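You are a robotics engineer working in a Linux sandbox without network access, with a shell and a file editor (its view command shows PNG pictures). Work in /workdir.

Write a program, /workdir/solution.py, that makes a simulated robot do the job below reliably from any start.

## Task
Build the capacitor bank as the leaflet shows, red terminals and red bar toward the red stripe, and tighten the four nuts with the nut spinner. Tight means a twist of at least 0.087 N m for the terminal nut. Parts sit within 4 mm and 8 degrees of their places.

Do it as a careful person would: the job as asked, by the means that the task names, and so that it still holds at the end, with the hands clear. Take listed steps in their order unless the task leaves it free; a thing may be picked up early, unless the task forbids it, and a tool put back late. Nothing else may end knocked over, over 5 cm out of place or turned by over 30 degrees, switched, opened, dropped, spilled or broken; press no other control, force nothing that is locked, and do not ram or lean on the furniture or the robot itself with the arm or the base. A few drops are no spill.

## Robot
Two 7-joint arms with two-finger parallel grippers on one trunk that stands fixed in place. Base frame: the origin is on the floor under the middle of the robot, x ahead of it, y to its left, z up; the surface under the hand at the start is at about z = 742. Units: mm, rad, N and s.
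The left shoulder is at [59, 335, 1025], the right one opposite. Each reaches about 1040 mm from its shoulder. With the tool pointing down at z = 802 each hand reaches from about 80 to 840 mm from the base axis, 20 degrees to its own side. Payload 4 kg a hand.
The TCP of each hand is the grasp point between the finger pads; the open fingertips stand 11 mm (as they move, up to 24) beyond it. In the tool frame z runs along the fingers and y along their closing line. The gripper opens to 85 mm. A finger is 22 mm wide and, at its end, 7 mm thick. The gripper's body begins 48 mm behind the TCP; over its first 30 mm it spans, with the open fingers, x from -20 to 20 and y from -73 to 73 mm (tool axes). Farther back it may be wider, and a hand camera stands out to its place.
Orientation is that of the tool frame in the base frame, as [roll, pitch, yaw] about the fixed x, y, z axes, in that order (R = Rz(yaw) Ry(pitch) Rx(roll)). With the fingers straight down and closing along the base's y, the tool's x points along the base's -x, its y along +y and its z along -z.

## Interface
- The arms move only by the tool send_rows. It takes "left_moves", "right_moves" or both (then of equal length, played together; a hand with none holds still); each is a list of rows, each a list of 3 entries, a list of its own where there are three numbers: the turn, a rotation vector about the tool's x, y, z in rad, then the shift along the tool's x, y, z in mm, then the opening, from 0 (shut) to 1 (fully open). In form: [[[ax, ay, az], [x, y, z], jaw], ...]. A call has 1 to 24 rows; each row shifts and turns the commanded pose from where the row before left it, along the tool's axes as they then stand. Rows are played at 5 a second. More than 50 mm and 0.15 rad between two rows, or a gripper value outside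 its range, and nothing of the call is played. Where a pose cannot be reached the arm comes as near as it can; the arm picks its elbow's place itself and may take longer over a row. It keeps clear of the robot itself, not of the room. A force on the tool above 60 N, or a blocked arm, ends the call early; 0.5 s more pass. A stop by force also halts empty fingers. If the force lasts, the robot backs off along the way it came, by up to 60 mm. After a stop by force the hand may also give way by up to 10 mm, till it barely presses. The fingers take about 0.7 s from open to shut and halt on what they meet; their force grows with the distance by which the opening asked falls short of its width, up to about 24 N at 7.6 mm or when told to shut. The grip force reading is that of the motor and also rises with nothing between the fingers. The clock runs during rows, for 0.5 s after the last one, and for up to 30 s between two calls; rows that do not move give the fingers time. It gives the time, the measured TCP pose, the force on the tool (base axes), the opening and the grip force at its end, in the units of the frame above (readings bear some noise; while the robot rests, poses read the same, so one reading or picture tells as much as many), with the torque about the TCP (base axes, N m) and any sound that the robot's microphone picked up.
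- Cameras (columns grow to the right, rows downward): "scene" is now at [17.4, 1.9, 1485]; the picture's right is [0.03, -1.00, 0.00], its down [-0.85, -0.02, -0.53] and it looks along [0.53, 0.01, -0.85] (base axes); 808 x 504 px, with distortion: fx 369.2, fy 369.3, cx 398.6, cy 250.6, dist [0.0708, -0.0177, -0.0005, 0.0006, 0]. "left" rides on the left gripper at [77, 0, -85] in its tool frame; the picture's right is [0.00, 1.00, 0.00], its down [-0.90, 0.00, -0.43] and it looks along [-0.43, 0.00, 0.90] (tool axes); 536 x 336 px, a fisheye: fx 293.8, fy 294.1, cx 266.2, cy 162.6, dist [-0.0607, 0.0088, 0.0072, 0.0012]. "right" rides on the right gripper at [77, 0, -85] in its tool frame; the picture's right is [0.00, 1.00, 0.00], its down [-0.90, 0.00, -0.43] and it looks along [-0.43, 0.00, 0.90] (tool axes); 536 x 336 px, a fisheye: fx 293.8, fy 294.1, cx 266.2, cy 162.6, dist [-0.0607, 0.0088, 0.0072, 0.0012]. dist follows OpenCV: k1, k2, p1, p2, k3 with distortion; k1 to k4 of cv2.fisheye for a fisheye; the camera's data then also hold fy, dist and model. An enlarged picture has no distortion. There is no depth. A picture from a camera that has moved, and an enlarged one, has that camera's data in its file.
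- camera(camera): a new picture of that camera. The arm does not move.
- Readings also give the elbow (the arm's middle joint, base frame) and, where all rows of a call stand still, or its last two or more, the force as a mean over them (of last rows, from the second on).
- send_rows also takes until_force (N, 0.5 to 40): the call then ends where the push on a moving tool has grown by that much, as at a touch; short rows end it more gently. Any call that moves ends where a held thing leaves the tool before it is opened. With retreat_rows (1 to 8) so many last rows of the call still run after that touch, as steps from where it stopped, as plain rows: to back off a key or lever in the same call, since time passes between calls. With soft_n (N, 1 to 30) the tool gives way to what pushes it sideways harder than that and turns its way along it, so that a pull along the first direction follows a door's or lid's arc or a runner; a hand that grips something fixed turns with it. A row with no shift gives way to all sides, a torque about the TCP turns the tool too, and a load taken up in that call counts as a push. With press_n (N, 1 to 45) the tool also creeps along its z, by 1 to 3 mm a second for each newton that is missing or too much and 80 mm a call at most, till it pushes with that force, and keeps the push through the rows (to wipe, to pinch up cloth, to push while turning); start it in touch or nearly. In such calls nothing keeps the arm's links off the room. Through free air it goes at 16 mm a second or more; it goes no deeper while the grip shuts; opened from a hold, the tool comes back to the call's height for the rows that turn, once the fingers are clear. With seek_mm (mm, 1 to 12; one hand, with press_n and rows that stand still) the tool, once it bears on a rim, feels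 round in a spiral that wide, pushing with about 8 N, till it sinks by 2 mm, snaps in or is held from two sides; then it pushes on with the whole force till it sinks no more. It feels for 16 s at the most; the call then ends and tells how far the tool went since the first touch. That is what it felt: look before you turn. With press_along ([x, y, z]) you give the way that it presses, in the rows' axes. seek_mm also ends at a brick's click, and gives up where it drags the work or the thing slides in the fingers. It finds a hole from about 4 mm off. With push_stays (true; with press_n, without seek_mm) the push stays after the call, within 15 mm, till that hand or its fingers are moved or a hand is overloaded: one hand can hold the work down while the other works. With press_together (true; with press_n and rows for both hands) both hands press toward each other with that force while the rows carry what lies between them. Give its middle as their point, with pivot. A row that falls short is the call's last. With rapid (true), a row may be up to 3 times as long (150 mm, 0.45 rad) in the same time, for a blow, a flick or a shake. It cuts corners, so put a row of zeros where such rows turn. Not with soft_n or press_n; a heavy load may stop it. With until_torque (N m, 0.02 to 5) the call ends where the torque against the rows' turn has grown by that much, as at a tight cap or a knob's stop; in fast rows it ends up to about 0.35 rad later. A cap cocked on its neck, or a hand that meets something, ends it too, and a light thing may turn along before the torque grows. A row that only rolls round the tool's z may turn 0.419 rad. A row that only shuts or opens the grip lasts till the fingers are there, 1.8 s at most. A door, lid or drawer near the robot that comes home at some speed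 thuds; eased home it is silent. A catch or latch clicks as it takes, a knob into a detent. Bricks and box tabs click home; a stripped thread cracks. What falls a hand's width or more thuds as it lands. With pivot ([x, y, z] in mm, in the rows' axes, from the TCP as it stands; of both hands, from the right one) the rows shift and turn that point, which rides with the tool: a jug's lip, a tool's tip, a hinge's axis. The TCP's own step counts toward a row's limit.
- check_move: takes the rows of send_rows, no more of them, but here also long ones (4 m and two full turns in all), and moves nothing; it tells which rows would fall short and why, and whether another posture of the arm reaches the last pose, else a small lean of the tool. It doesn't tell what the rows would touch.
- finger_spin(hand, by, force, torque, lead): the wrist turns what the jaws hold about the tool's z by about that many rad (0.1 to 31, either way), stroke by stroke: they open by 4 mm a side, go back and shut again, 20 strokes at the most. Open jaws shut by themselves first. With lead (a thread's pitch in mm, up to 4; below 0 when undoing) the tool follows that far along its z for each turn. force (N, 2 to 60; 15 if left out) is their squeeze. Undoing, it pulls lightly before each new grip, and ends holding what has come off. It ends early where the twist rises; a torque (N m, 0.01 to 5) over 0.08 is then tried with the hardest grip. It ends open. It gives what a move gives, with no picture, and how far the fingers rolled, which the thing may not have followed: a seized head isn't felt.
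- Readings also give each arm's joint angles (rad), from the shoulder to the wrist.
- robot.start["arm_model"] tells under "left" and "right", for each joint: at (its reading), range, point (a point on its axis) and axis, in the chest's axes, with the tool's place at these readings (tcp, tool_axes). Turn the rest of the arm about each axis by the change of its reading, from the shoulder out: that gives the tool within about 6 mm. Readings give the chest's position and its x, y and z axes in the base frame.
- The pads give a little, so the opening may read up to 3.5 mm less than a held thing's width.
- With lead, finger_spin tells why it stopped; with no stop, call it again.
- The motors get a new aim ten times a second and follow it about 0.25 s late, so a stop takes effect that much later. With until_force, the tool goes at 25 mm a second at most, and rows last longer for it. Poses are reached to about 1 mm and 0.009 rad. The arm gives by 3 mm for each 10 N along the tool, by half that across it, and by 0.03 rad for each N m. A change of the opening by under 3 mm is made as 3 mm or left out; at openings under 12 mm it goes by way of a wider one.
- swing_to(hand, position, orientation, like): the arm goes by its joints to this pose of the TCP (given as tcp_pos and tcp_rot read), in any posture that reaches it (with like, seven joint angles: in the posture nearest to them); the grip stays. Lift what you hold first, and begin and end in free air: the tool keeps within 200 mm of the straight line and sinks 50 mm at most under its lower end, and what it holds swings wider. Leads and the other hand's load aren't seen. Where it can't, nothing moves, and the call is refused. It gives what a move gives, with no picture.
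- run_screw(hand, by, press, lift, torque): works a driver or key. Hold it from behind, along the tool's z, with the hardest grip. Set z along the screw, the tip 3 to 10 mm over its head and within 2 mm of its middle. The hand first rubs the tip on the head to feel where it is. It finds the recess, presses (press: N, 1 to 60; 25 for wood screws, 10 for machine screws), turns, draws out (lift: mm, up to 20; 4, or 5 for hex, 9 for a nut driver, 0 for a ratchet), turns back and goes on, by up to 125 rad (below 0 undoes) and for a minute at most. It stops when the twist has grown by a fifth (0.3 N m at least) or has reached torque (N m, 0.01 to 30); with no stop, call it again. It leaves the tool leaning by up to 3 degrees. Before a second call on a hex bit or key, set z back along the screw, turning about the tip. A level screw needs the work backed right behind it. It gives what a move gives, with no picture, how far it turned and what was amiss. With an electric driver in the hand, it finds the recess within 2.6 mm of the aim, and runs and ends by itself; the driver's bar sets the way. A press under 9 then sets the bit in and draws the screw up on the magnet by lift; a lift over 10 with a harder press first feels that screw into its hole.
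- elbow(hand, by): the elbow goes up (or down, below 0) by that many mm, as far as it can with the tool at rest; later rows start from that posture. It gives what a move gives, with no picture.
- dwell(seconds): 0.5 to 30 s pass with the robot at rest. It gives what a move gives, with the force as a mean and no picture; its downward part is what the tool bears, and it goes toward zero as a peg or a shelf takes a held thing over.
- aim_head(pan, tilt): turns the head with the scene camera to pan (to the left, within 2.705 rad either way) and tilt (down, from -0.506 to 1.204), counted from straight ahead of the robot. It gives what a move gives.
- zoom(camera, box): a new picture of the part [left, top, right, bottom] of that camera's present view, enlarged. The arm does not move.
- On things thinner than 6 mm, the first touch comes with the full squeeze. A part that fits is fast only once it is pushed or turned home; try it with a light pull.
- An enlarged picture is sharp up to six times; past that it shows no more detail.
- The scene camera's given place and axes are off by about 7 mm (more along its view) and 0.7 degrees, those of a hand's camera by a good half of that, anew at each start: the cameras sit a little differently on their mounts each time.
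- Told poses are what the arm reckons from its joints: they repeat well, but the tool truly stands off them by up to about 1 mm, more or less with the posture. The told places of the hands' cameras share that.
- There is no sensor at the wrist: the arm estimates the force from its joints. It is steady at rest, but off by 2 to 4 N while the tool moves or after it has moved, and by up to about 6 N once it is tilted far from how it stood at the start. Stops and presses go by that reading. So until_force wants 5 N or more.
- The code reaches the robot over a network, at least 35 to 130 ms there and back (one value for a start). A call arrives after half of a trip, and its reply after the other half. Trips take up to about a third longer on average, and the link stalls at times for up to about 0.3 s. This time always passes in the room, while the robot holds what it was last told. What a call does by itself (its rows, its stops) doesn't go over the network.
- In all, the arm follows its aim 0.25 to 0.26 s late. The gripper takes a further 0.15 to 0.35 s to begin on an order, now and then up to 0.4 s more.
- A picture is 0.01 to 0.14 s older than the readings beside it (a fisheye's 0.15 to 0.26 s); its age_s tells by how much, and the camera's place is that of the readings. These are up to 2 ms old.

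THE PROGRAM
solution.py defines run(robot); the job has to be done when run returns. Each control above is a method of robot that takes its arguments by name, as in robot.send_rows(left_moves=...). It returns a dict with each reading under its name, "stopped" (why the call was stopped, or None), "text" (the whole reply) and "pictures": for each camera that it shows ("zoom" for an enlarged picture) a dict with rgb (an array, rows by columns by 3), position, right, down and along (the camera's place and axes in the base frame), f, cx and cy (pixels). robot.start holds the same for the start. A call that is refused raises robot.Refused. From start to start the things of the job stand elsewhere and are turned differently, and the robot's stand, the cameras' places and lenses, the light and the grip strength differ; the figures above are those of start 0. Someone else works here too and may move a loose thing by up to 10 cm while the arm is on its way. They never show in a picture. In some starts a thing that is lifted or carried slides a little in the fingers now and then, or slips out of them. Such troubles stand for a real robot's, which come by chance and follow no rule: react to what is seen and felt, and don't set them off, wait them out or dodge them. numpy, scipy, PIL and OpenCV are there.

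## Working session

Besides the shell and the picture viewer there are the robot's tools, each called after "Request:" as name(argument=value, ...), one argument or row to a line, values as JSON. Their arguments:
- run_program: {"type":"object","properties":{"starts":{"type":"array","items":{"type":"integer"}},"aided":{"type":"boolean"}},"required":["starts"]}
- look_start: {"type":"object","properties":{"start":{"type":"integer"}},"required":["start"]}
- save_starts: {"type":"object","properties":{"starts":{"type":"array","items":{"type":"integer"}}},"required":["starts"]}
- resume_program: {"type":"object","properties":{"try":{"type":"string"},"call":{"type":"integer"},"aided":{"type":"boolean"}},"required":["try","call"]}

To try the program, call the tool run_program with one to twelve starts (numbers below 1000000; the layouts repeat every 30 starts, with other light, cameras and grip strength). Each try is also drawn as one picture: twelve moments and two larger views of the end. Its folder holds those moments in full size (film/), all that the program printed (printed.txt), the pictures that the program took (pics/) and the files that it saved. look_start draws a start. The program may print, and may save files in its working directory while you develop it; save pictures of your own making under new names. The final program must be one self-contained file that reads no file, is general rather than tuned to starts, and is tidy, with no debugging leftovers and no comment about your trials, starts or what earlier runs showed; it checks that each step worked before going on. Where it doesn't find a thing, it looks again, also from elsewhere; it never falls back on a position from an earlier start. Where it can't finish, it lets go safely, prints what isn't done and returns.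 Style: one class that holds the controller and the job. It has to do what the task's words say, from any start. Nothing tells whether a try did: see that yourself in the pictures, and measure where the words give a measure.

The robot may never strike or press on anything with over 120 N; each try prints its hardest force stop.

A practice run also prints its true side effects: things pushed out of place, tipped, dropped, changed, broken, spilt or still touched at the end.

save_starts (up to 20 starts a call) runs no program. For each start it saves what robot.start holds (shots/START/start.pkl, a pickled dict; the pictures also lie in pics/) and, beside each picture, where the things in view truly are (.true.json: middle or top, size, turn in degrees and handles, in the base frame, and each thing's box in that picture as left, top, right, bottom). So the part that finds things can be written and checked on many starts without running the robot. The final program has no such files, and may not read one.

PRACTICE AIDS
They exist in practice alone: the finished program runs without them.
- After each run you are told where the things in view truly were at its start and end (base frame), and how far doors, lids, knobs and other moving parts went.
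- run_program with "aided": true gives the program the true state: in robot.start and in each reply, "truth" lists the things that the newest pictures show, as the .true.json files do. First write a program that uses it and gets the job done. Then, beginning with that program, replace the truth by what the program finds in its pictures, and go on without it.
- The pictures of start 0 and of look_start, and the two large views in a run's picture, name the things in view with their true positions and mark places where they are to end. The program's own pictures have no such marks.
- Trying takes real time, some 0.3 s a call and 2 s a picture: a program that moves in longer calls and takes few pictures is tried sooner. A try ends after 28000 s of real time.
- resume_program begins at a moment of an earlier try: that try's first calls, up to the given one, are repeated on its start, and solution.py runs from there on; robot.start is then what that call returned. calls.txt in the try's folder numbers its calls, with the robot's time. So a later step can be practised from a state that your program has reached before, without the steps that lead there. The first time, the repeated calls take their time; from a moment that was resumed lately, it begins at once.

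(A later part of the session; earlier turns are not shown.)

```bash
cd /workdir && sed -n 1,420p src/main.py
```

```text
"""Builds the capacitor bank from its leaflet and tightens the four nuts with the nut spinner."""
from collections import Counter, namedtuple

import cv2
import numpy as np
from numpy.linalg import inv, norm
from scipy.spatial.transform import Rotation

# The robot and the table, in mm. ACROSS is how far a hand may go to the other side while the other arm is parked.
HANDS = ("left", "right")
SIDE = {"left": 1, "right": -1}
SHOULDER = {"left": np.array([59.0, 335.0, 1025.0]), "right": np.array([59.0, -335.0, 1025.0])}
ACROSS = {"left": 240.0, "right": 170.0}
UPPER_ARM, FOREARM, WRIST_TO_TCP = 420.8, 314.4, 309.0
LEAST_SPAN, MOST_SPAN, MOST_ROLL = 246.0, 725.0, 2.95
FULL_OPENING = 85.0
TABLE = 742.0
CRUISE, PARKED = TABLE + 210, TABLE + 438
MAT = np.array([0.52, 1.0, 1.06], np.float32)

# The parts, in mm. A part's frame lies in the middle of its underside; the plate's stripe is toward its -y.
# The spinner's frame lies on its axis in the yellow collar, with x toward the socket.
RINGS = (-31.0, 31.0)
ROWS = (-11.0, 11.0)
PEGS = (-63.0, -21.0, 21.0, 63.0)
PLATE_TOP, CAN_TOP, COLLAR_TOP, STUD_TOP = 5.0, 80.0, 85.3, 96.0
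HOLDER_TOP, PEG_TOP, NUT_HEIGHT, BAR_THICKNESS = 8.0, 16.0, 4.8, 2.7
BAR_TOP = PLATE_TOP + COLLAR_TOP + BAR_THICKNESS
TAB_TIP = (0.0, -5.2, 26.5)
SPINNER_TIP = (134.3, 0.0, 0.0)
LEAFLET_LEAN = 0.472
BARS = ("red bar", "blue bar")
CAPACITORS = ("capacitor 1", "capacitor 2")
STUDS = {"nut 1": (RINGS[0], ROWS[0]), "nut 2": (RINGS[1], ROWS[1]), "nut 3": (RINGS[1], ROWS[0]), "nut 4": (RINGS[0], ROWS[1])}
LOOSE = ("leaflet", "holder", "spinner", "barrier") + BARS + CAPACITORS

# For each kind of part: how high over its seat it first meets the bank, and how much wider the fingers open to leave it.
SEATING = {"capacitor": (25, 12), "barrier": (16, 7), "red bar": (10.7, 7), "blue bar": (10.7, 7)}

# A stroke's turn (five flats and half the socket's play) and the wrist's roll at its start; the push, in N, that keeps
# the bank from turning on the mat; and the twist to reach: 0.087 N m, the socket's friction and a margin for the noise.
STROKE, WOUND_ROLL = np.radians(314), 2.8
PUSH, TIGHT = 11, 0.22

# A grasp: the tool's frame in the thing's frame, the thing's width there, the opening to come with, and how much
# worse it is than the best grasp. A hold: what a hand has, its frame in the tool's frame, and its width.
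# A way: the hand and grasp to take a thing with, and the tool's pose at the place where it is to go.
Grasp = namedtuple("Grasp", "frame width opening drawback")
Hold = namedtuple("Hold", "name frame width")
Way = namedtuple("Way", "hand grasp goal")


# Geometry

def frame(position=(0, 0, 0), turn=(0, 0, 0)):
    """The 4 x 4 frame with that origin and rotation vector, or a stack of them."""
    result = np.zeros(np.shape(position)[:-1] + (4, 4))
    result[..., :3, :3] = Rotation.from_rotvec(turn).as_matrix()
    result[..., :3, 3] = position
    result[..., 3, 3] = 1
    return result


def flat(x, y, z, yaw=0.0):
    return frame((x, y, z), (0, 0, yaw))


def downward(x, y, z, yaw):
    """A tool frame with the fingers straight down and its x axis toward yaw."""
    return flat(x, y, z, yaw) @ frame(turn=(np.pi, 0, 0))


def lifted(pose, by):
    return frame((0, 0, by)) @ pose


def backed(tool, by):
    return tool @ frame((0, 0, -by))


def turn_of(pose):
    return Rotation.from_matrix(pose[:3, :3]).as_rotvec()


def yaw_of(pose):
    return np.arctan2(pose[1, 0], pose[0, 0])


def apart(first, second):
    """The distance between two frames, seen from above."""
    return norm((first - second)[:2, 3])


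def between(start, goal, step, turn):
    """Poses along the straight way from start to goal, at most step mm and turn rad from each other."""
    shift, spin = goal[:3, 3] - start[:3, 3], turn_of(inv(start) @ goal)
    count = int(max(1, np.ceil(norm(shift) / step), np.ceil(norm(spin) / turn)))
    return [frame(shift * part) @ start @ frame(turn=spin * part) for part in np.arange(1, count + 1) / count]


def wrap(angle):
    return (angle + np.pi) % (2 * np.pi) - np.pi


def place(pose, points):
    return np.asarray(points, float) @ pose[:3, :3].T + pose[:3, 3]


def grid(xs, ys, zs):
    return np.array([(x, y, z) for x in xs for y in ys for z in zs], float)


def shares(count):
    """The middles of about count equal shares of the span from 0 to 1."""
    return (np.arange(round(count)) + 0.5) / max(1, round(count))


def contour(x, y, half_x, half_y, corner, z, spacing=2.0):
    """Points round a level rectangle with rounded corners (or a circle), and their outward normals."""
    points, normals = [], []
    for quarter in range(4):
        axes = flat(0, 0, 0, quarter * np.pi / 2)[:3, :3]
        out, across = (half_x, half_y) if quarter % 2 == 0 else (half_y, half_x)
        for part in shares(2 * (across - corner) / spacing):
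            points.append(axes @ (out, (2 * part - 1) * (across - corner), 0))
            normals.append(axes[:, 0])
        for angle in shares(corner * np.pi / 2 / spacing) * np.pi / 2:
            normals.append(axes @ (np.cos(angle), np.sin(angle), 0))
            points.append(axes @ (out - corner, across - corner, 0) + corner * normals[-1])
    return np.array(points) + (x, y, z), np.array(normals)


def circle(x, y, radius, z, spacing=2.0):
    return contour(x, y, radius, radius, radius, z, spacing)


def solid_points(solids):
    """Points spread through solids, each given as (x, y, half length, half width, bottom, top, corner radius)."""
    points = []
    for x, y, half_x, half_y, bottom, top, corner in solids:
        box = grid(np.linspace(-half_x, half_x, 5), np.linspace(-half_y, half_y, 2 + int(half_y / 6)), np.linspace(bottom, top, 4))
        core = np.clip(box, (corner - half_x, corner - half_y, bottom), (half_x - corner, half_y - corner, top))
        rim = (box - core) * corner / np.maximum(norm(box - core, axis=1, keepdims=True), corner + 1e-9)
        points.append(core + rim + (x, y, 0))
    return np.vstack(points)


def clearance(points, pose, solids):
    """How far each point is from the solids of a thing in that pose; below zero inside them."""
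    local = place(inv(pose), points)
    nearest = np.full(local.shape[:-1], np.inf)
    for x, y, half_x, half_y, bottom, top, corner in solids:
        beyond = abs(local[..., :2] - (x, y)) - (half_x - corner, half_y - corner)
        aside = norm(np.maximum(beyond, 0), axis=-1) + np.minimum(beyond.max(axis=-1), 0) - corner
        over = np.maximum(bottom - local[..., 2], local[..., 2] - top)
        distance = np.hypot(np.maximum(aside, 0), np.maximum(over, 0)) + np.minimum(np.maximum(aside, over), 0)
        nearest = np.minimum(nearest, distance)
    return nearest


# The robot's shape

MOUNT = frame((77, 0, -85), (0, -0.4447, 0)) @ flat(0, 0, 0, np.pi / 2)


def other_hand(hand):
    return HANDS[hand == "left"]


def bearing(hand, position):
    """Distance and direction of a position from the hand's shoulder, seen from above."""
    x, y = position[:2] - SHOULDER[hand][:2]
    return np.hypot(x, y), np.arctan2(y, x)


def reach(height):
    """How far from its shoulder a downward hand gets at that height."""
    return np.sqrt(MOST_SPAN ** 2 - (height + WRIST_TO_TCP - SHOULDER["left"][2]) ** 2)


def roll_of(hand, tool):
    """The wrist's roll in that downward pose; at zero the camera is on the far side."""
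    return wrap(yaw_of(tool) - bearing(hand, tool[:3, 3])[1])


def above(hand, position, height, roll):
    """The reachable downward pose at that height that is nearest to position."""
    own_side = np.array([position[0], SIDE[hand] * max(SIDE[hand] * position[1], -ACROSS[hand])])
    distance, direction = bearing(hand, own_side)
    x, y = SHOULDER[hand][:2] + np.clip(distance, 250, reach(height)) * np.array([np.cos(direction), np.sin(direction)])
    return downward(x, y, height, direction + roll)


def rolled(hand, point, roll, tip):
    """The downward pose with that roll of the wrist in which tip, given in the tool's frame, is at point."""
    return downward(*point, bearing(hand, point)[1] + roll) @ frame(-tip)


def posture(hand, tool):
    """With the elbow straight up: the span from shoulder to wrist, and the arm's direction, lean and bend."""
    wrist = place(tool, (0, 0, -WRIST_TO_TCP))
    distance, direction = bearing(hand, wrist)
    span = norm(wrist - SHOULDER[hand])
    bend = np.arccos(np.clip((span ** 2 - UPPER_ARM ** 2 - FOREARM ** 2) / (2 * UPPER_ARM * FOREARM), -1, 1))
    lean = np.arctan2(distance, wrist[2] - SHOULDER[hand][2]) - np.arctan2(FOREARM * np.sin(bend), UPPER_ARM + FOREARM * np.cos(bend))
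    return span, direction, lean, bend


def ease_of(hand, tool):
    """How well the arm gets to that pose and back from it: below zero it does not, and one is as good as it gets."""
    span, direction, lean, bend = posture(hand, tool)
    forearm = (flat(0, 0, 0, direction) @ frame(turn=(0, lean + bend, 0)))[:3, 2]
    tilt = np.arccos(np.clip(-tool[2, 2], -1, 1))
    return min(1, (MOST_SPAN - posture(hand, backed(tool, 30))[0]) / 40, (span - LEAST_SPAN) / 20,
               (2.0 - np.arccos(np.clip(forearm @ tool[:3, 2], -1, 1))) / 0.15,
               (MOST_ROLL - 0.5 * tilt - abs(roll_of(hand, tool))) / 0.4, (ACROSS[hand] + SIDE[hand] * tool[1, 3]) / 25)


def fingertip(opening):
    """How far the fingertips stand beyond the TCP."""
    return np.sqrt(57 ** 2 - (opening / 2 - 6.3) ** 2) - 33


def gripper_solids(opening):
    """The gripper in its tool frame: body, wrist, camera and, from the fifth on, the fingers."""
    inner, tip = opening / 2, fingertip(opening)
    solids = [(0, 0, 20, min(73, 63 + inner / 3), -78, -48, 0), (0, 0, 45, 45, -200, -78, 45), (55, 0, 15, 45, -150, -120, 0),
              (84, 0, 18, 22, -120, -78, 0), (0, 0, 20, min(73, inner + 50), -50, tip - 52, 0)]
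    for side in (-1, 1):
        solids += [(0, side * (inner + 3.5), 11, 3.5, tip - 37.5, tip, 0),
                   (0, side * (inner + 9.5), 8, 3, tip - 37.5, tip - 6, 0),
                   (0, side * (inner + 15), 14, 15, tip - 52, tip - 37.5, 0)]
    return solids


# The things: their shapes, and how they are taken. A fallen part has a level frame on the table under it.

BAR_SOLIDS = [(0, 0, 41, 7, 0, BAR_THICKNESS, 2), (0, -5.2, 8.5, 1.2, 0, 26.5, 0)]
FALLEN_BAR_SOLIDS = [(1, 0, 4, 41, 0, 14, 0), (14, 0, 12.5, 8.5, 0, 10, 0)]

SOLIDS = {
    "plate": [(0, 0, 75, 42, 0, PLATE_TOP, 0)] + [(x, 0, 29.5, 29.5, 0, 27, 29.5) for x in RINGS],
    "capacitor": [(0, 0, 24.5, 24.5, 0, CAN_TOP, 24.5)] + [(0, y, 5.9, 5.9, CAN_TOP, COLLAR_TOP, 5.9) for y in ROWS]
                 + [(0, y, 3, 3, COLLAR_TOP, STUD_TOP, 3) for y in ROWS],
    "barrier": [(0, 0, 46, 23, 0, 2.5, 3), (0, 0, 45, 1.25, 0, 10, 0), (0, 0, 15, 1.25, 0, 22, 0)],
    "red bar": BAR_SOLIDS,
    "blue bar": BAR_SOLIDS,
    "holder": [(0, 0, 80, 18, 0, HOLDER_TOP, 0)] + [(x, 0, 4, 4, HOLDER_TOP, PEG_TOP, 4) for x in PEGS],
    "nut": [(0, 0, 5.4, 5.4, 0, NUT_HEIGHT, 5.4)],
    "stud": [(0, 0, 3, 3, -10, 0, 3)],
    "spinner": [(-42.5, 0, 52.5, 15, -15, 15, 10), (125, 0, 8, 4, -4, 4, 0), (60, 0, 50, 1.3, -1.3, 1.3, 0)],
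    "leaflet": [(0, 50, 210, 50, 0, 297, 0)],
    "fallen capacitor": [(0, 0, 40, 25, 0, 50, 0), (48, 0, 8, 14, 11, 39, 0)],
    "fallen barrier": [(0, 0, 46, 18, 0, 32, 0)],
    "fallen red bar": FALLEN_BAR_SOLIDS,
    "fallen blue bar": FALLEN_BAR_SOLIDS,
    "fallen nut": [(0, 0, 5.8, 5.8, 0, 10, 5.8)],
}


def grasp_at(tips, yaw, width, opening, drawback=0.0, tilt=(0, 0), aside=0.0):
    """The grasp with that point between the fingertips, aside from their middle; yaw and tilt are in degrees."""
    tool = downward(*tips, np.radians(yaw)) @ frame(turn=np.radians([*tilt, 0])) @ frame((-aside, 0, -fingertip(width)))
    return Grasp(tool, width, opening, drawback)


def grasps_at(tips, yaws, width, opening, drawback=0.0):
    """Grasps from straight above and, for places at the ends of the reach, with a small lean."""
    return [grasp_at(tips, yaw, width, opening, drawback + abs(lean) / 35, (0, lean)) for lean in (0, 10, -10) for yaw in yaws]


BAR_GRASPS = grasps_at((0, -5.2, 13), (0, 180), 2.5, 16) + grasps_at((0, -5.2, 14), (90, -90), 17, 30, 0.35)
FALLEN_BAR_GRASPS = [grasp_at((17, 0, 2.6), 0, 19, 32, tilt=(0, -10))]

# A nut is held a little aside, so that on one side the fingers' corners clear the nut next to it in the bank,
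# or far aside, to get it away from a peg.
NUT_ASIDE = 1.7
GRASPS = {
    "capacitor": grasps_at((0, 0, 54), (0, 180), 50, 70) + grasps_at((0, 0, 54), (25, -25, 155, -155), 50, 70, 0.1)
                 + grasps_at((0, 0, 54), (55, -55, 90, -90, 125, -125), 50, 70, 0.3),
    "barrier": grasps_at((0, 0, 5.5), (0, 180), 2.5, 20) + grasps_at((0, 0, 12.5), (90, -90), 30, 44, 0.35),
    "red bar": BAR_GRASPS,
    "blue bar": BAR_GRASPS,
    "nut": [grasp_at((0, 0, 1.1), yaw, 10, 18, aside=aside) for aside in (-NUT_ASIDE, NUT_ASIDE, -7, 7) for yaw in range(30, 360, 60)],
    "spinner": [grasp_at((0, 0, -10), 0, 27, 50)],
    "fallen capacitor": [grasp_at((-2.7, 0, 16.2), 0, 50, 68, tilt=(0, -28))],
    "fallen barrier": [grasp_at((0, 10.5, 24), yaw, 2.5, 18, tilt=(tilt, 0)) for yaw, tilt in ((0, -50), (180, 50))],
    "fallen red bar": FALLEN_BAR_GRASPS,
    "fallen blue bar": FALLEN_BAR_GRASPS,
    "fallen nut": [grasp_at((0, 0, 2), yaw, 10, 20) for yaw in range(0, 360, 30)],
}

# A nut on its edge ends up held across its rim or by its faces. Makeshift grasps only serve to get a thing out of a tight spot.
EDGE_GRASPS = [grasp_at((0, 0, 2), 0, 10, 20), grasp_at((0, 0, 2), 90, NUT_HEIGHT, 20)]
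MAKESHIFT_BAR_GRASPS = [grasp_at((1.3, y, 4), yaw, BAR_THICKNESS, 16) for y in (-28, 28) for yaw in (90, -90)]
MAKESHIFT_GRASPS = {
    "spinner": [grasp_at((x, 0, -10), yaw, 28, 46) for x in (0, -40) for yaw in (0, 180)],
    "fallen capacitor": [grasp_at((x, 0, 17), yaw, 50, 60) for x in (-25, 0, 25) for yaw in (0, 180)],
    "fallen red bar": MAKESHIFT_BAR_GRASPS,
    "fallen blue bar": MAKESHIFT_BAR_GRASPS,
}
DRIVING_GRASPS = [Grasp(frame((-48, 0, 0), (0, np.pi / 2, 0)) @ flat(0, 0, 0, turn), 29.5, 56, 0) for turn in (np.pi / 2, -np.pi / 2)]

# How things lie on the table, if not level, and how a fallen part is turned and held to leave it standing.
LYING = {"spinner": frame((0, 0, 13.3), (0, 0.038, 0)), "leaflet": frame(turn=(-LEAFLET_LEAN, 0, 0))}
RIGHTED = {
    "fallen capacitor": frame((0, 0, 40), np.radians([0, -90, 0])) @ frame((0, 0, -25)),
    "fallen barrier": frame((0, 0, 27), np.radians([100, 0, 0])) @ frame((0, -10.5, -24)),
    "fallen red bar": frame((0, 0, 22), np.radians([0, -72, 0])) @ frame((-17, 0, -2.6)),
    "fallen blue bar": frame((0, 0, 22), np.radians([0, -72, 0])) @ frame((-17, 0, -2.6)),
    "fallen nut": frame((0, 0, 18), np.radians([0, -50, 0])) @ frame((0, 0, -2)),
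}


def kind_of(name):
    return name.rstrip(" 1234")


def lying(kind):
    return LYING.get(kind, np.eye(4))


def top_of(kind):
    return max(solid[5] for solid in SOLIDS[kind])


def radius_of(kind):
    return norm(solid_points(SOLIDS[kind])[:, :2], axis=1).max()


def ways_to(kind, poses, grasps=GRASPS):
    """All ways of bringing a thing of that kind into one of these poses."""
    return [Way(hand, grasp, pose @ grasp.frame) for hand in HANDS for grasp in grasps.get(kind, ()) for pose in poses]


def middle_of(kind, pose):
    """The point to look at when a thing is measured."""
    return place(pose, {"capacitor": (0, 0, CAN_TOP), "spinner": (20, 0, 0)}.get(kind, (0, 0, 0)))


# The things' colours, by which they are found

def ramp(value, low, high):
    return np.clip((value - low) / (high - low), 0, 1)


def colour_maps(rgb):
    """How well each pixel fits each colour; rgb is scaled so that the mat reads as MAT."""
    red, green, blue = cv2.split(cv2.GaussianBlur(rgb, (0, 0), 0.9))
    total = red + green + blue + 0.25
    warm, yellow, light = (red - (green + blue) / 2) / total, (green - blue) / total, total / 2.83
    neutral = ramp(abs(warm - 0.02), 0.13, 0.08) * ramp(abs(yellow - 0.02), 0.10, 0.06)
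    maps = {
        "blue": ramp(yellow, -0.07, -0.13),
        "red": ramp(warm - 1.5 * yellow, 0.15, 0.28),
        "reddish": ramp(warm - 1.5 * yellow, 0.02, 0.08) * ramp(warm, 0.03, 0.09),
        "tan": ramp(warm, 0.05, 0.11) * ramp(yellow, 0.03, 0.07) * ramp(yellow, 0.27, 0.21),
        "yellow": ramp(yellow, 0.14, 0.20),
        "grey": neutral * ramp(yellow, 0.06, 0.03),
        "light": neutral * ramp(light, 0.9, 1.25),
        "dark": neutral * ramp(light, 1.15, 0.85),
    }
    maps["mat"] = ramp(warm, -0.06, -0.12) * (1 - maps["blue"])
    maps["ground"] = np.maximum(maps["mat"], ramp(warm, 0.04, 0.09) * ramp(yellow, 0.02, 0.05))
    maps.update({"not " + colour: 1 - maps[colour] for colour in ("mat", "light")})
    maps["any"] = np.full_like(light, 0.5)
    return maps


def on_leaflet(xs, heights):
    return grid(xs, [0], heights) @ np.array([[1, 0, 0], [0, 0, 0], [0, np.tan(LEAFLET_LEAN), 1]])


def on_fallen_barrier(xs, ys):
    return place(frame((0, 0, 16.7), (np.radians(40), 0, 0)), grid(xs, ys, [0]))


def bar_patches(colour):
    return [(colour, grid([-17, -12, -6, 0, 6, 12, 17], [-2, 3], [3]), 1.5),
            ("tan", grid([-38, -24, 24, 38], [-3, 3], [3]), 1),
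            ("not mat", grid([-6, 0, 6], [-5.2], [15, 24]), 0.7),
            ("mat", contour(0, 0, 45, 11, 2, 1, 9)[0], 0.7)]


def fallen_bar_patches(colour):
    return [(colour, grid([7, 10, 13], [-6, 0, 6], [5]), 1.5),
            ("tan", grid([18, 21, 24], [-6, 6], [2]), 1.5),
            ("not mat", grid([1.3], [-39, -30, -20, 20, 30, 39], [12]), 1.5),
            ("mat", np.vstack([grid([16, 23], [-11.5, 11.5], [1]), grid([29.5], [-5, 5], [1])]), 1),
            ("mat", np.vstack([grid([-7, 10], [-35, -20, 20, 35], [7]), grid([1.3], [-45, 45], [7])]), 1)]


# What each kind of thing looks like: (colour, points in the level frame under it, weight).
PATCHES = {
    "plate": [("grey", np.vstack([grid([-69, 69], [-25, -8, 8, 25], [5]), grid([-55, -25, 0, 25, 55], [36], [5])]), 1),
              ("reddish", grid(np.arange(-45, 46, 10), [-36.5], [5]), 1),
              ("mat", contour(0, 0, 80, 47, 2, 2, 18)[0], 1)],
    "capacitor": [("reddish", circle(0, 0, 22.3, 80, 9)[0], 1),
                  ("dark", np.vstack([grid([-14, 14], [-3, 3, 9], [80]), grid([-9, 9], [2], [80])]), 1),
                  ("red", circle(0, -11, 7.8, 80, 4)[0], 0.7),
                  ("not mat", grid([0], [0], [35, 45, 55]), 0.5),
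                  ("mat", circle(0, 0, 33, 45, 12)[0], 0.7)],
    "barrier": [("light", np.vstack([grid([-42, -19, 0, 19, 42], [-19, -9, 9, 19], [3]), grid([-31, 31], [-20, 20], [3])]), 1.5),
                ("not light", grid([-33, -29, 29, 33], [-11, 11], [2]), 1),
                ("mat", contour(0, 0, 50, 27, 2, 1, 12)[0], 1)],
    "red bar": bar_patches("red"),
    "blue bar": bar_patches("blue"),
    "holder": [("tan", grid([-76, -52, -42, -32, -10, 0, 10, 32, 42, 52, 76], [-13, 13], [8]), 2),
               ("mat", contour(0, 0, 85, 24, 2, 4, 16)[0], 1)],
    "nut": [("grey", circle(0, 0, 4.2, 5, 2)[0], 1), ("ground", circle(0, 0, 9.5, 3, 3)[0], 2)],
    "spinner": [("yellow", grid([-90, -84], [-8, 8], [17]), 1),
                ("dark", grid([-65, -52, -39, -26], [-9, 0, 9], [17]), 1),
                ("yellow", grid([-5, 3], [-7, 0, 7], [17]), 1),
                ("not mat", grid(np.arange(25, 130, 10), [0], [12]), 1),
                ("mat", grid(np.arange(25, 100, 12), [-8, 8], [12]), 1)],
    "leaflet": [("light", np.vstack([on_leaflet(np.arange(-195, 196, 30), [8]), on_leaflet([-204, 204], [30, 60, 90])]), 2),
                ("not light", on_leaflet([-45, -15, 15, 90, 135, 180], [55]), 1),
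                ("mat", grid(np.arange(-195, 196, 30), [-8], [0]), 1),
                ("not light", on_leaflet([-218, 218], [10, 25, 40]), 0.4)],
    "fallen capacitor": [("reddish", np.vstack([grid([-36, -12, 12, 36], [-22, 22], [32]), grid([-36, -12, 12, 36], [-10, 10], [47])]), 2),
```

```bash
cd /workdir && sed -n 420,800p src/main.py
```

```text
    "fallen capacitor": [("reddish", np.vstack([grid([-36, -12, 12, 36], [-22, 22], [32]), grid([-36, -12, 12, 36], [-10, 10], [47])]), 2),
                         ("not mat", grid([46, 50], [-12, -8, -4, 0, 4, 8, 12], [25]), 0.4),
                         ("mat", grid([-47], [-12, 0, 12], [25]), 0.7),
                         ("mat", np.vstack([grid([-30, 0, 30], [-29, 29], [25]), grid([47], [-21, 21], [25])]), 1)],
    "fallen barrier": [("light", on_fallen_barrier([-43, -20, 0, 20, 43], [-20, 0, 20]), 2),
                       ("not light", on_fallen_barrier([-34, -28, 28, 34], [-11, 11]), 1),
                       ("not light", np.vstack([on_fallen_barrier([-49, 49], [-20, 0, 20]), on_fallen_barrier([-35, 0, 35], [-27, 27])]), 2)],
    "fallen red bar": fallen_bar_patches("red"),
    "fallen blue bar": fallen_bar_patches("blue"),
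    "fallen nut": [("grey", grid([-1.2, 1.2], [-1.2, 1.2], [10]), 1), ("ground", circle(0, 0, 8.5, 5, 3)[0], 2)],
}


def project(view, points):
    seen = place(inv(view["camera"]), points)
    return seen[..., :2] / np.maximum(seen[..., 2:], 1.0) * view["f"] + view["centre"]


def sample(image, pixels, border=cv2.BORDER_REPLICATE):
    return cv2.remap(image, pixels.astype(np.float32), None, cv2.INTER_LINEAR, borderMode=border, borderValue=0.2)


def search(view, kind, low, high, height, count=1, cell=2.0):
    """The places between the corners low and high where a thing of that kind, lying at that height, fits the picture best.

    Returns pairs of a score from 0 to 1 and a frame, the best first.
    """
    patches = PATCHES[kind]
    pad = int(max(norm(points[:, :2], axis=1).max() for _, points, _ in patches) / cell) + 2
    xs, ys = (start + cell * np.arange(-pad, (end - start) // cell + pad) for start, end in zip(low, high))
    rows, columns = len(xs) - 2 * pad, len(ys) - 2 * pad
    plane = np.stack(np.meshgrid(xs, ys, [height], indexing="ij"), axis=-1)[:, :, 0]
    layers = {(colour, z): sample(view["maps"][colour], project(view, plane + (0, 0, z)), cv2.BORDER_CONSTANT)
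              for colour, points, _ in patches for z in set(points[:, 2])}
    yaws = np.arange(-120, -59, 2) if kind == "leaflet" else [0] if "nut" in kind else np.arange(-180, 180, 4)
    best, best_yaw = np.zeros((rows, columns)), np.zeros((rows, columns))
    for yaw in np.radians(yaws):
        total = 0
        for colour, points, weight in patches:
            cells = np.rint(place(flat(0, 0, 0, yaw), points)[:, :2] / cell).astype(int) + pad
            found = sum(layers[colour, z][i:i + rows, j:j + columns] for (i, j), z in zip(cells, points[:, 2]))
            total = total + weight * np.log(0.02 + found / len(points))
        score = np.exp(total / sum(weight for _, _, weight in patches))
        best_yaw[score > best] = yaw
        best = np.maximum(best, score)
    places = []
    for _ in range(count):
        i, j = np.unravel_index(best.argmax(), best.shape)
        places.append((best[i, j], flat(xs[i + pad], ys[j + pad], height, best_yaw[i, j]) @ lying(kind)))
        best[np.hypot(*np.ogrid[-i:rows - i, -j:columns - j]) * cell < min(35, 1.3 * radius_of(kind))] = 0
    return places


# The things' edges, by which they are measured

def level_edge(outline, inside, outside="any", keep=slice(None)):
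    """An edge to look for: its points, their tangents and outward normals, and the colours on its two sides."""
    points, normals = outline[0][keep], outline[1][keep]
    return points, np.cross((0, 0, 1), normals), normals, inside, outside


def facing(outline, eye):
    return np.sum((eye - outline[0]) * outline[1], axis=1) > 0


def far_edge(outline, eye, inside, outside="any"):
    return level_edge(outline, inside, outside, ~facing(outline, eye))


def slab_edge(outline, thickness, eye, inside, outside="any", keep=slice(None)):
    """The border of a flat piece: the foot of the sides that face the eye, and the top of the others."""
    points = outline[0] + np.outer(~facing(outline, eye), (0, 0, thickness))
    return level_edge((points, outline[1]), inside, outside, keep)


def hole(outline):
    return outline[0], -outline[1]


def flanks(centres, axis, radius, eye, inside, outside="any"):
    """The two side lines of a round rod as the eye sees them."""
    toward = np.cross(axis, np.cross(eye - centres, axis))
    distance = norm(toward, axis=1, keepdims=True)
    toward, cosine = toward / distance, np.minimum(np.reshape(radius, (-1, 1)) / distance, 1)
    normals = [cosine * toward + side * np.sqrt(1 - cosine ** 2) * np.cross(axis, toward) for side in (-1, 1)]
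    points = np.vstack([centres + np.reshape(radius, (-1, 1)) * normal for normal in normals])
    return points, np.tile(axis, (len(points), 1)).astype(float), np.vstack(normals), inside, outside


def hexagon(z):
    turns = [flat(0, 0, z, side * np.pi / 3) for side in range(6)]
    points = np.vstack([place(turn, grid([5], np.linspace(-2, 2, 5), [0])) for turn in turns])
    return points, np.repeat([turn[:3, 0] for turn in turns], 5, axis=0)


def spinner_edges(eye):
    """The spinner's edges. From afar, its bright steel mirrors the mat at the rims and looks thinner."""
    from_behind = eye[0] < -100
    shaft, socket = (3.3, 7.25) if norm(eye[1:]) < 125 else (2.9, 6.5)
    rods = [(np.arange(-8, 4, 2.0), [12.3, 12.5, 12.8, 13.0, 13.2, 13.1], "yellow"),
            (np.arange(40 if from_behind else 16, 105, 4.0), shaft, "any"), (np.arange(114, 134, 1.5), socket, "any")]
    bands = [(-14.5, 12, -1, 0.7, "yellow", "dark"), (SPINNER_TIP[0] - 0.3, socket - 0.15, 1, 0.2, "any", "any")]
    if from_behind:
        bands += [(105.7, shaft, 1, 0.3, "any", "any"), (112.3, socket, 1, -0.8, "any", "any")]
    else:
        rods += [(np.arange(-80, -40, 2.0), np.linspace(16.4, 16.0, 20), "dark")]
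        bands += [(-79, 16.3, 1, 0.7, "yellow", "dark")]
    found = [flanks(grid(stations, [0], [0]), (1, 0, 0), radius, eye, colour) for stations, radius, colour in rods]
    for x, radius, way, least_facing, inside, outside in bands:
        points, normals = (place(frame(turn=(0, np.pi / 2, 0)), part) for part in circle(0, 0, radius, 0, radius / 8))
        keep = normals[:, 1:] @ eye[1:] / norm(eye[1:]) > least_facing
        outward = np.tile((way, 0.0, 0.0), (keep.sum(), 1))
        found.append((points[keep] + (x, 0, 0), np.cross((1, 0, 0), normals[keep]), outward, inside, outside))
    return found


def edges(kind, eye):
    """The edges by which a thing is measured, as seen from eye; all in the thing's own frame."""
    if kind == "plate":
        found = [slab_edge(contour(0, 0, 74.3, 41.3, 1, 0.3, 4), 4.6, eye, "not mat", "mat"),
                 level_edge(contour(0, -36.5, 50, 3.4, 0, PLATE_TOP, 4), "reddish", "grey")]
        for x in RINGS:
            found += [far_edge(circle(x, 0, 30, 28.2, 4), eye, "dark"), far_edge(hole(circle(x, 0, 25.6, 27.3, 4)), eye, "dark")]
        return found
    if kind == "capacitor":
        found = [far_edge(circle(0, 0, 24.8, 78, 3), eye, "reddish"),
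                 level_edge(hole(circle(0, 0, 19.6, 79.8, 3)), "reddish", "dark"),
                 level_edge(circle(0, ROWS[0], 9.1, 80.3, 1.5), "red")]
        return found + [far_edge(circle(0, y, 5.9, COLLAR_TOP - 0.5, 1.5), eye, "grey") for y in ROWS]
    if kind == "barrier":
        return [slab_edge(contour(0, 0, 46, 23, 3, 0, 3), 2.5, eye, "light")] + [
            slab_edge(hole(contour(x, y, 7.5, 6.3, 6.3, 0)), 2.5, eye, "light") for x in RINGS for y in ROWS]
    if kind in BARS:
        outline = contour(0, 0, 41, 7, 2, 0, 1.5)
        return [slab_edge(outline, BAR_THICKNESS, eye, "tan", keep=abs(outline[0][:, 0]) > 22),
                level_edge(contour(0, -5.2, 8.5, 1.25, 0, 26.6, 1.2), "tan")] + [
            slab_edge(hole(contour(x, 0, 4.5, 3.5, 3.5, 0, 1.5)), BAR_THICKNESS, eye, "tan") for x in RINGS]
    if kind == "holder":
        return [slab_edge(contour(0, 0, 80, 18, 1, 0, 4), 7.5, eye, "tan")]
    if kind == "nut":
        return [level_edge(hexagon(NUT_HEIGHT), "grey")]
    if kind == "stud":
        return [level_edge(circle(0, 0, radius, z, 0.5), "any") for radius, z in ((2, 0), (3, -1))]
    return spinner_edges(eye)


def edges_in_view(view, kind, pose, blockers):
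    """Yields those points of each edge that nothing hides, with what it takes to probe across them.

    That is: the points, the step across the edge that moves them by one pixel, their pixels, the edge's normals
    in the picture, the mm per pixel, and the colours inside and outside.
    """
    eye = view["camera"][:3, 3]
    steps = np.r_[1.5:30:1.5, 30:220:3]
    for points, tangents, normals, inside, outside in edges(kind, place(inv(pose), eye)):
        spots = place(pose, points)
        distance = norm(eye - spots, axis=1, keepdims=True)
        rays = spots[:, None] + steps[:, None] * ((eye - spots) / distance)[:, None]
        pixels = project(view, spots)
        clear = ((pixels > 4) & (pixels < np.array(view["rgb"].shape[1::-1]) - 5)).all(axis=1)
        for other, solids in [(pose, SOLIDS[kind][1:])] + list(blockers) + view["gripper"]:
            clear &= (clearance(rays, other, solids) > np.minimum(0.12 * steps - 0.3, 1.2)).all(axis=1)
        if clear.any():
            along, out = (20 * (project(view, place(pose, points + 0.05 * way)) - pixels) for way in (tangents, normals))
            across = along[:, ::-1] * (1, -1) / norm(along, axis=1, keepdims=True)
            gain = np.sum(across * out, axis=1, keepdims=True)
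            columns = points, normals / np.maximum(abs(gain), 0.2), pixels, across * np.sign(gain), distance / view["f"]
            yield *(column[clear] for column in columns), inside, outside


def edge_merit(view, near, far, inside, outside):
    """The colour's step between two sets of pixels, and how well those between two others fit an edge's colours."""
    step = sample(view["smooth"], near[1]) - sample(view["smooth"], near[0])
    strength = norm(step - 0.5 * step.mean(axis=2, keepdims=True), axis=2)
    within, beyond, other = (sample(view["maps"][colour], pixels) for colour, pixels in zip((inside, inside, outside), (*far, far[1])))
    return strength, np.minimum(strength / 0.15, 1 + 0.3 * strength) * (0.15 + within) * (1.15 - beyond) * (0.5 + other)


def find_edges(view, kind, pose, span, blockers):
    """Looks up to span mm to both sides of the thing's edges.

    Returns, for each edge point in plain view: the point, the pixel where the edge was found,
    the edge's normal in mm per pixel, and how clear the edge was (0 to 1).
    """
    results = [(np.zeros((0, 3)), np.zeros((0, 2)), np.zeros((0, 2)), np.zeros(0))]
    for points, _, pixels, across, scale, inside, outside in edges_in_view(view, kind, pose, blockers):
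        limit = int(np.ceil(2 * max(span / scale.mean(), 2)))
        offsets = np.arange(-limit, limit + 1) / 2
        probes = [pixels[:, None] + (offsets + shift)[:, None] * across[:, None] for shift in (-1, 1, -3, 3)]
        strength, merit = edge_merit(view, probes[:2], probes[2:], inside, outside)
        merit *= (strength >= np.roll(strength, 1, axis=1)) & (strength >= np.roll(strength, -1, axis=1))
        best = (merit * np.exp(-0.7 * (2 * offsets / limit) ** 2))[:, 1:-1].argmax(axis=1) + 1
        each = np.arange(len(best))
        before, at, after = (strength[each, best + shift] for shift in (-1, 0, 1))
        offset = offsets[best] + 0.25 * np.clip((before - after) / np.minimum(before - 2 * at + after, -1e-6), -2, 2)
        results.append((points, pixels + offset[:, None] * across, across * scale, ramp(merit[each, best], 0.04, 0.3)))
    return tuple(np.concatenate(column) for column in zip(*results))


def scan(views, kind, guess, spread, axes, blockers):
    """Tries many poses within twice spread of guess; returns, in units of spread, the one that lies best on the edges."""
    seen = [(view, edge) for view in views for edge in edges_in_view(view, kind, guess, blockers)]
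    random = np.random.default_rng(0)
    trials = random.uniform(-2, 2, (3000, 6)) * (spread > 0)
    for scatter in (0.25, 0.1, 0.04):
        poses = axes @ frame(*np.hsplit(trials * spread, 2)) @ inv(axes) @ guess
        total = np.zeros(len(trials))
        for view, (points, pixel_step, _, _, scale, inside, outside) in seen:
            probes = [project(view, (points + way * pixel_step) @ poses[:, :3, :3].transpose(0, 2, 1) + poses[:, None, :3, 3])
                      for way in np.array([-1, 1]) * max(1.5, (0.3 + 1.5 * scatter) / scale.mean())]
            total += edge_merit(view, probes, probes, inside, outside)[1].sum(axis=1)
        best = trials[np.argsort(-total * (1 - 0.01 * np.sum(trials ** 2, axis=1)))[:25]]
        trials = np.repeat(best, 40, axis=0) + scatter * random.normal(size=(1000, 6)) * (spread > 0)
    return best[0]


def fit(views, kind, guess, spread, axes, blockers=(), start=(0,) * 6, spans=(2.5, 1.5, 1, 0.7), camera_spread=(0,) * 6):
    """Fits a thing's edges to the pictures, beginning at start (in units of spread).

    spread tells how far off guess may be, along and about axes, and camera_spread the same for the camera's mount.
    Returns the pose, the share of its edges that agree, and the mount's change.
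    """
    spread = np.r_[spread, camera_spread]
    free = np.flatnonzero(spread)

    def moved(values):
        change = np.zeros(12)
        change[free] = values * spread[free]
        mount = frame(change[6:9], change[9:])
        pose = axes @ frame(change[:3], change[3:6]) @ inv(axes) @ guess
        return pose, [dict(view, camera=view["camera"] @ mount) for view in views], mount

    def misses(values):
        pose, shifted, _ = moved(values)
        return np.concatenate([np.sum((project(view, place(pose, points)) - pixels) * normals, axis=1)
                               for view, (points, pixels, normals, _) in zip(shifted, found)])

    values = np.r_[start, np.zeros(6)][free]
    for span in spans:
        pose, shifted, _ = moved(values)
        found = [find_edges(view, kind, pose, span, blockers) for view in shifted]
        clarity = np.concatenate([columns[3] for columns in found])
        if len(clarity) < 12:
            return guess, 0.0, np.eye(4)
        for tolerance in np.array([0.6, 0.4, 0.25, 0.25]) * span:
            miss = misses(values)
            slopes = np.column_stack([(misses(values + 1e-4 * unit) - miss) / 1e-4 for unit in np.eye(len(free))])
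            weights = clarity / (1 + (miss / tolerance) ** 2) ** 2 * 2000 * len(views) / len(miss)
            values -= np.linalg.solve(slopes.T * weights @ slopes + np.eye(len(free)), slopes.T * weights @ miss + values)
    pose, _, mount = moved(values)
    pixel_size = np.concatenate([norm(columns[2], axis=1) for columns in found])
    return pose, np.mean((clarity > 0.3) & (abs(misses(values)) < np.maximum(0.45, 1.7 * pixel_size))), mount


def locate(views, kind, guess, spread, wide_spread, axes, blockers=()):
    """A thing's pose and the share of its edges that agree: within spread of guess or, if that fits poorly, wide_spread."""
    pose, agreement, _ = fit(views, kind, guess, spread, axes, blockers)
    if agreement < 0.85:
        start = scan(views, kind, guess, np.array(wide_spread), axes, blockers)
        other, other_agreement, _ = fit(views, kind, guess, wide_spread, axes, blockers, start, (1.5, 1, 0.7))
        if other_agreement > agreement + 0.04:
            return other, other_agreement
    return pose, agreement


class Builder:
    """Controls both arms and does the job. A step that goes wrong raises RuntimeError and is begun afresh."""

    def __init__(self, robot):
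        self.robot, self.readings, self.lens = robot, robot.start, robot.start["pictures"]
        self.opening = dict.fromkeys(HANDS, FULL_OPENING)
        self.level = dict.fromkeys(HANDS, TABLE)
        self.correction, self.gain = {}, {}
        self.things, self.held = {}, {}
        self.fallen, self.mounted, self.tight = set(), [], []
        self.misses, self.idle_twists = Counter(), {hand: [] for hand in HANDS}
        self.overview = self.spinner_home = None

    # Arms

    def call(self, control, **arguments):
        """Uses one of the robot's controls, and notices when a held thing has slipped out."""
        self.readings = getattr(self.robot, control)(**arguments)
        stopped = self.readings["stopped"]
        for hand, hold in list(self.held.items()):
            if self.width(hand) < 0.6 * hold.width or f"({hand} hand): the held thing left" in (stopped or ""):
                self.release(hand, 10)
                raise RuntimeError(f"the {hold.name} has slipped out of the {hand} hand")
        return stopped

    def tool(self, hand):
        turn = Rotation.from_euler("xyz", self.readings[hand + "_tcp_rot"]).as_rotvec()
        return frame(self.readings[hand + "_tcp_pos"], turn)

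    def width(self, hand):
        return self.readings[hand + "_width"]

    def play(self, hand, poses, **options):
        """Sends the hand through these poses and tells why it was stopped, if it was."""
        rows = []
        for before, after in zip([self.tool(hand)] + poses, poses):
            step = inv(before) @ after
            only_rolls = norm(step[:3, 3]) < 1.2 and norm(turn_of(step)[:2]) < 0.004
            parts = [before] + between(before, after, 45, 0.4 if only_rolls else 0.14)
            for step in (inv(first) @ second for first, second in zip(parts, parts[1:])):
                rows.append([turn_of(step).tolist(), step[:3, 3].tolist(), self.opening[hand] / FULL_OPENING])
        for first in range(0, len(rows), 24):
            stopped = self.call("send_rows", **{hand + "_moves": rows[first:first + 24]}, **options)
            if stopped:
                return stopped
        return None

    def follow(self, hand, poses):
        """Plays poses through free air; the hand has to arrive."""
        stopped = self.play(hand, poses)
        miss = inv(poses[-1]) @ self.tool(hand)
        if stopped or norm(miss[:3, 3]) > 10 or norm(turn_of(miss)) > 0.05:
            raise RuntimeError(f"the {hand} hand did not arrive ({stopped or 'out of reach'})")

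    def move(self, hand, goal, step=40.0):
        self.follow(hand, between(self.tool(hand), goal, step, 0.13))

    def settle(self, hand, goal):
        """Moves to goal and corrects what the arm misses sideways."""
        for _ in range(4):
            self.move(hand, goal, 25)
            if apart(self.tool(hand), goal) < 0.5:
                return

    def approach(self, hand, goal, force=8.0, step=4.0):
        """Goes gently to goal, or until it touches something, and tells how many mm short it ended."""
        self.play(hand, between(self.tool(hand), goal, step, 0.13), until_force=force)
        return (inv(self.tool(hand)) @ goal)[2, 3]

    def grip(self, hand, opening):
        """Drives the fingers to that opening and returns the one that they reach."""
        self.opening[hand] = float(min(opening, FULL_OPENING))
        self.play(hand, [self.tool(hand)] * 3)
        return self.width(hand)

    def swing(self, hand, goal):
        """Goes by the joints to a downward pose, with the elbow straight up."""
        _, direction, lean, bend = posture(hand, goal)
        joints = [-SIDE[hand] * direction, lean, 0, bend, 0, np.pi - lean - bend, -SIDE[hand] * roll_of(hand, goal)]
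        orientation = Rotation.from_matrix(goal[:3, :3]).as_euler("xyz")
        stopped = self.call("swing_to", hand=hand, position=goal[:3, 3].tolist(), orientation=orientation.tolist(),
                            like=[float(angle) for angle in joints])
        if stopped:
            raise RuntimeError(f"the {hand} arm was stopped ({stopped})")

    def cruise(self, hand):
        """The height at which the hand, and what hangs from it, passes over everything on the table."""
        if hand not in self.held:
            return CRUISE
        hold = self.held[hand]
        return max(CRUISE, TABLE + 135 + place(hold.frame, solid_points(SOLIDS[self.kind(hold.name)]))[:, 2].max())

    def travel(self, hand, goal):
        """Takes the hand, pointing down, over everything on the table to the place above goal."""
        start, end = self.tool(hand)[:3, 3], goal[:3, 3]
        roll = np.clip(roll_of(hand, self.tool(hand)), -MOST_ROLL, MOST_ROLL)
        corners = [start] + [np.r_[point[:2], max(point[2], self.cruise(hand))] for point in (start, end)]
        poses = []
        for first, last in zip(corners, corners[1:]):
            count = int(np.ceil(norm(last - first) / 32))
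            poses += [above(hand, point, point[2], roll) for point in np.linspace(first, last, count + 1)[1:]]
        if poses:
            self.follow(hand, poses)
        self.swing(hand, above(hand, end, corners[-1][2], np.clip(roll_of(hand, goal), -2.9, 2.9)))

    def park(self, hand):
        """Takes the hand up and aside, out of the way of the head's camera and of the other arm."""
        direction = 0.0 if hand == "left" else -0.4
        x, y = SHOULDER[hand][:2] + 345 * np.array([np.cos(direction), np.sin(direction)])
        if norm(self.tool(hand)[:3, 3] - (x, y, PARKED)) > 20:
            self.travel(hand, downward(x, y, PARKED, direction + SIDE[hand] * np.pi / 2))

    def use(self, hand):
        self.park(other_hand(hand))

    def hover(self, hand, position, back=0.0):
```

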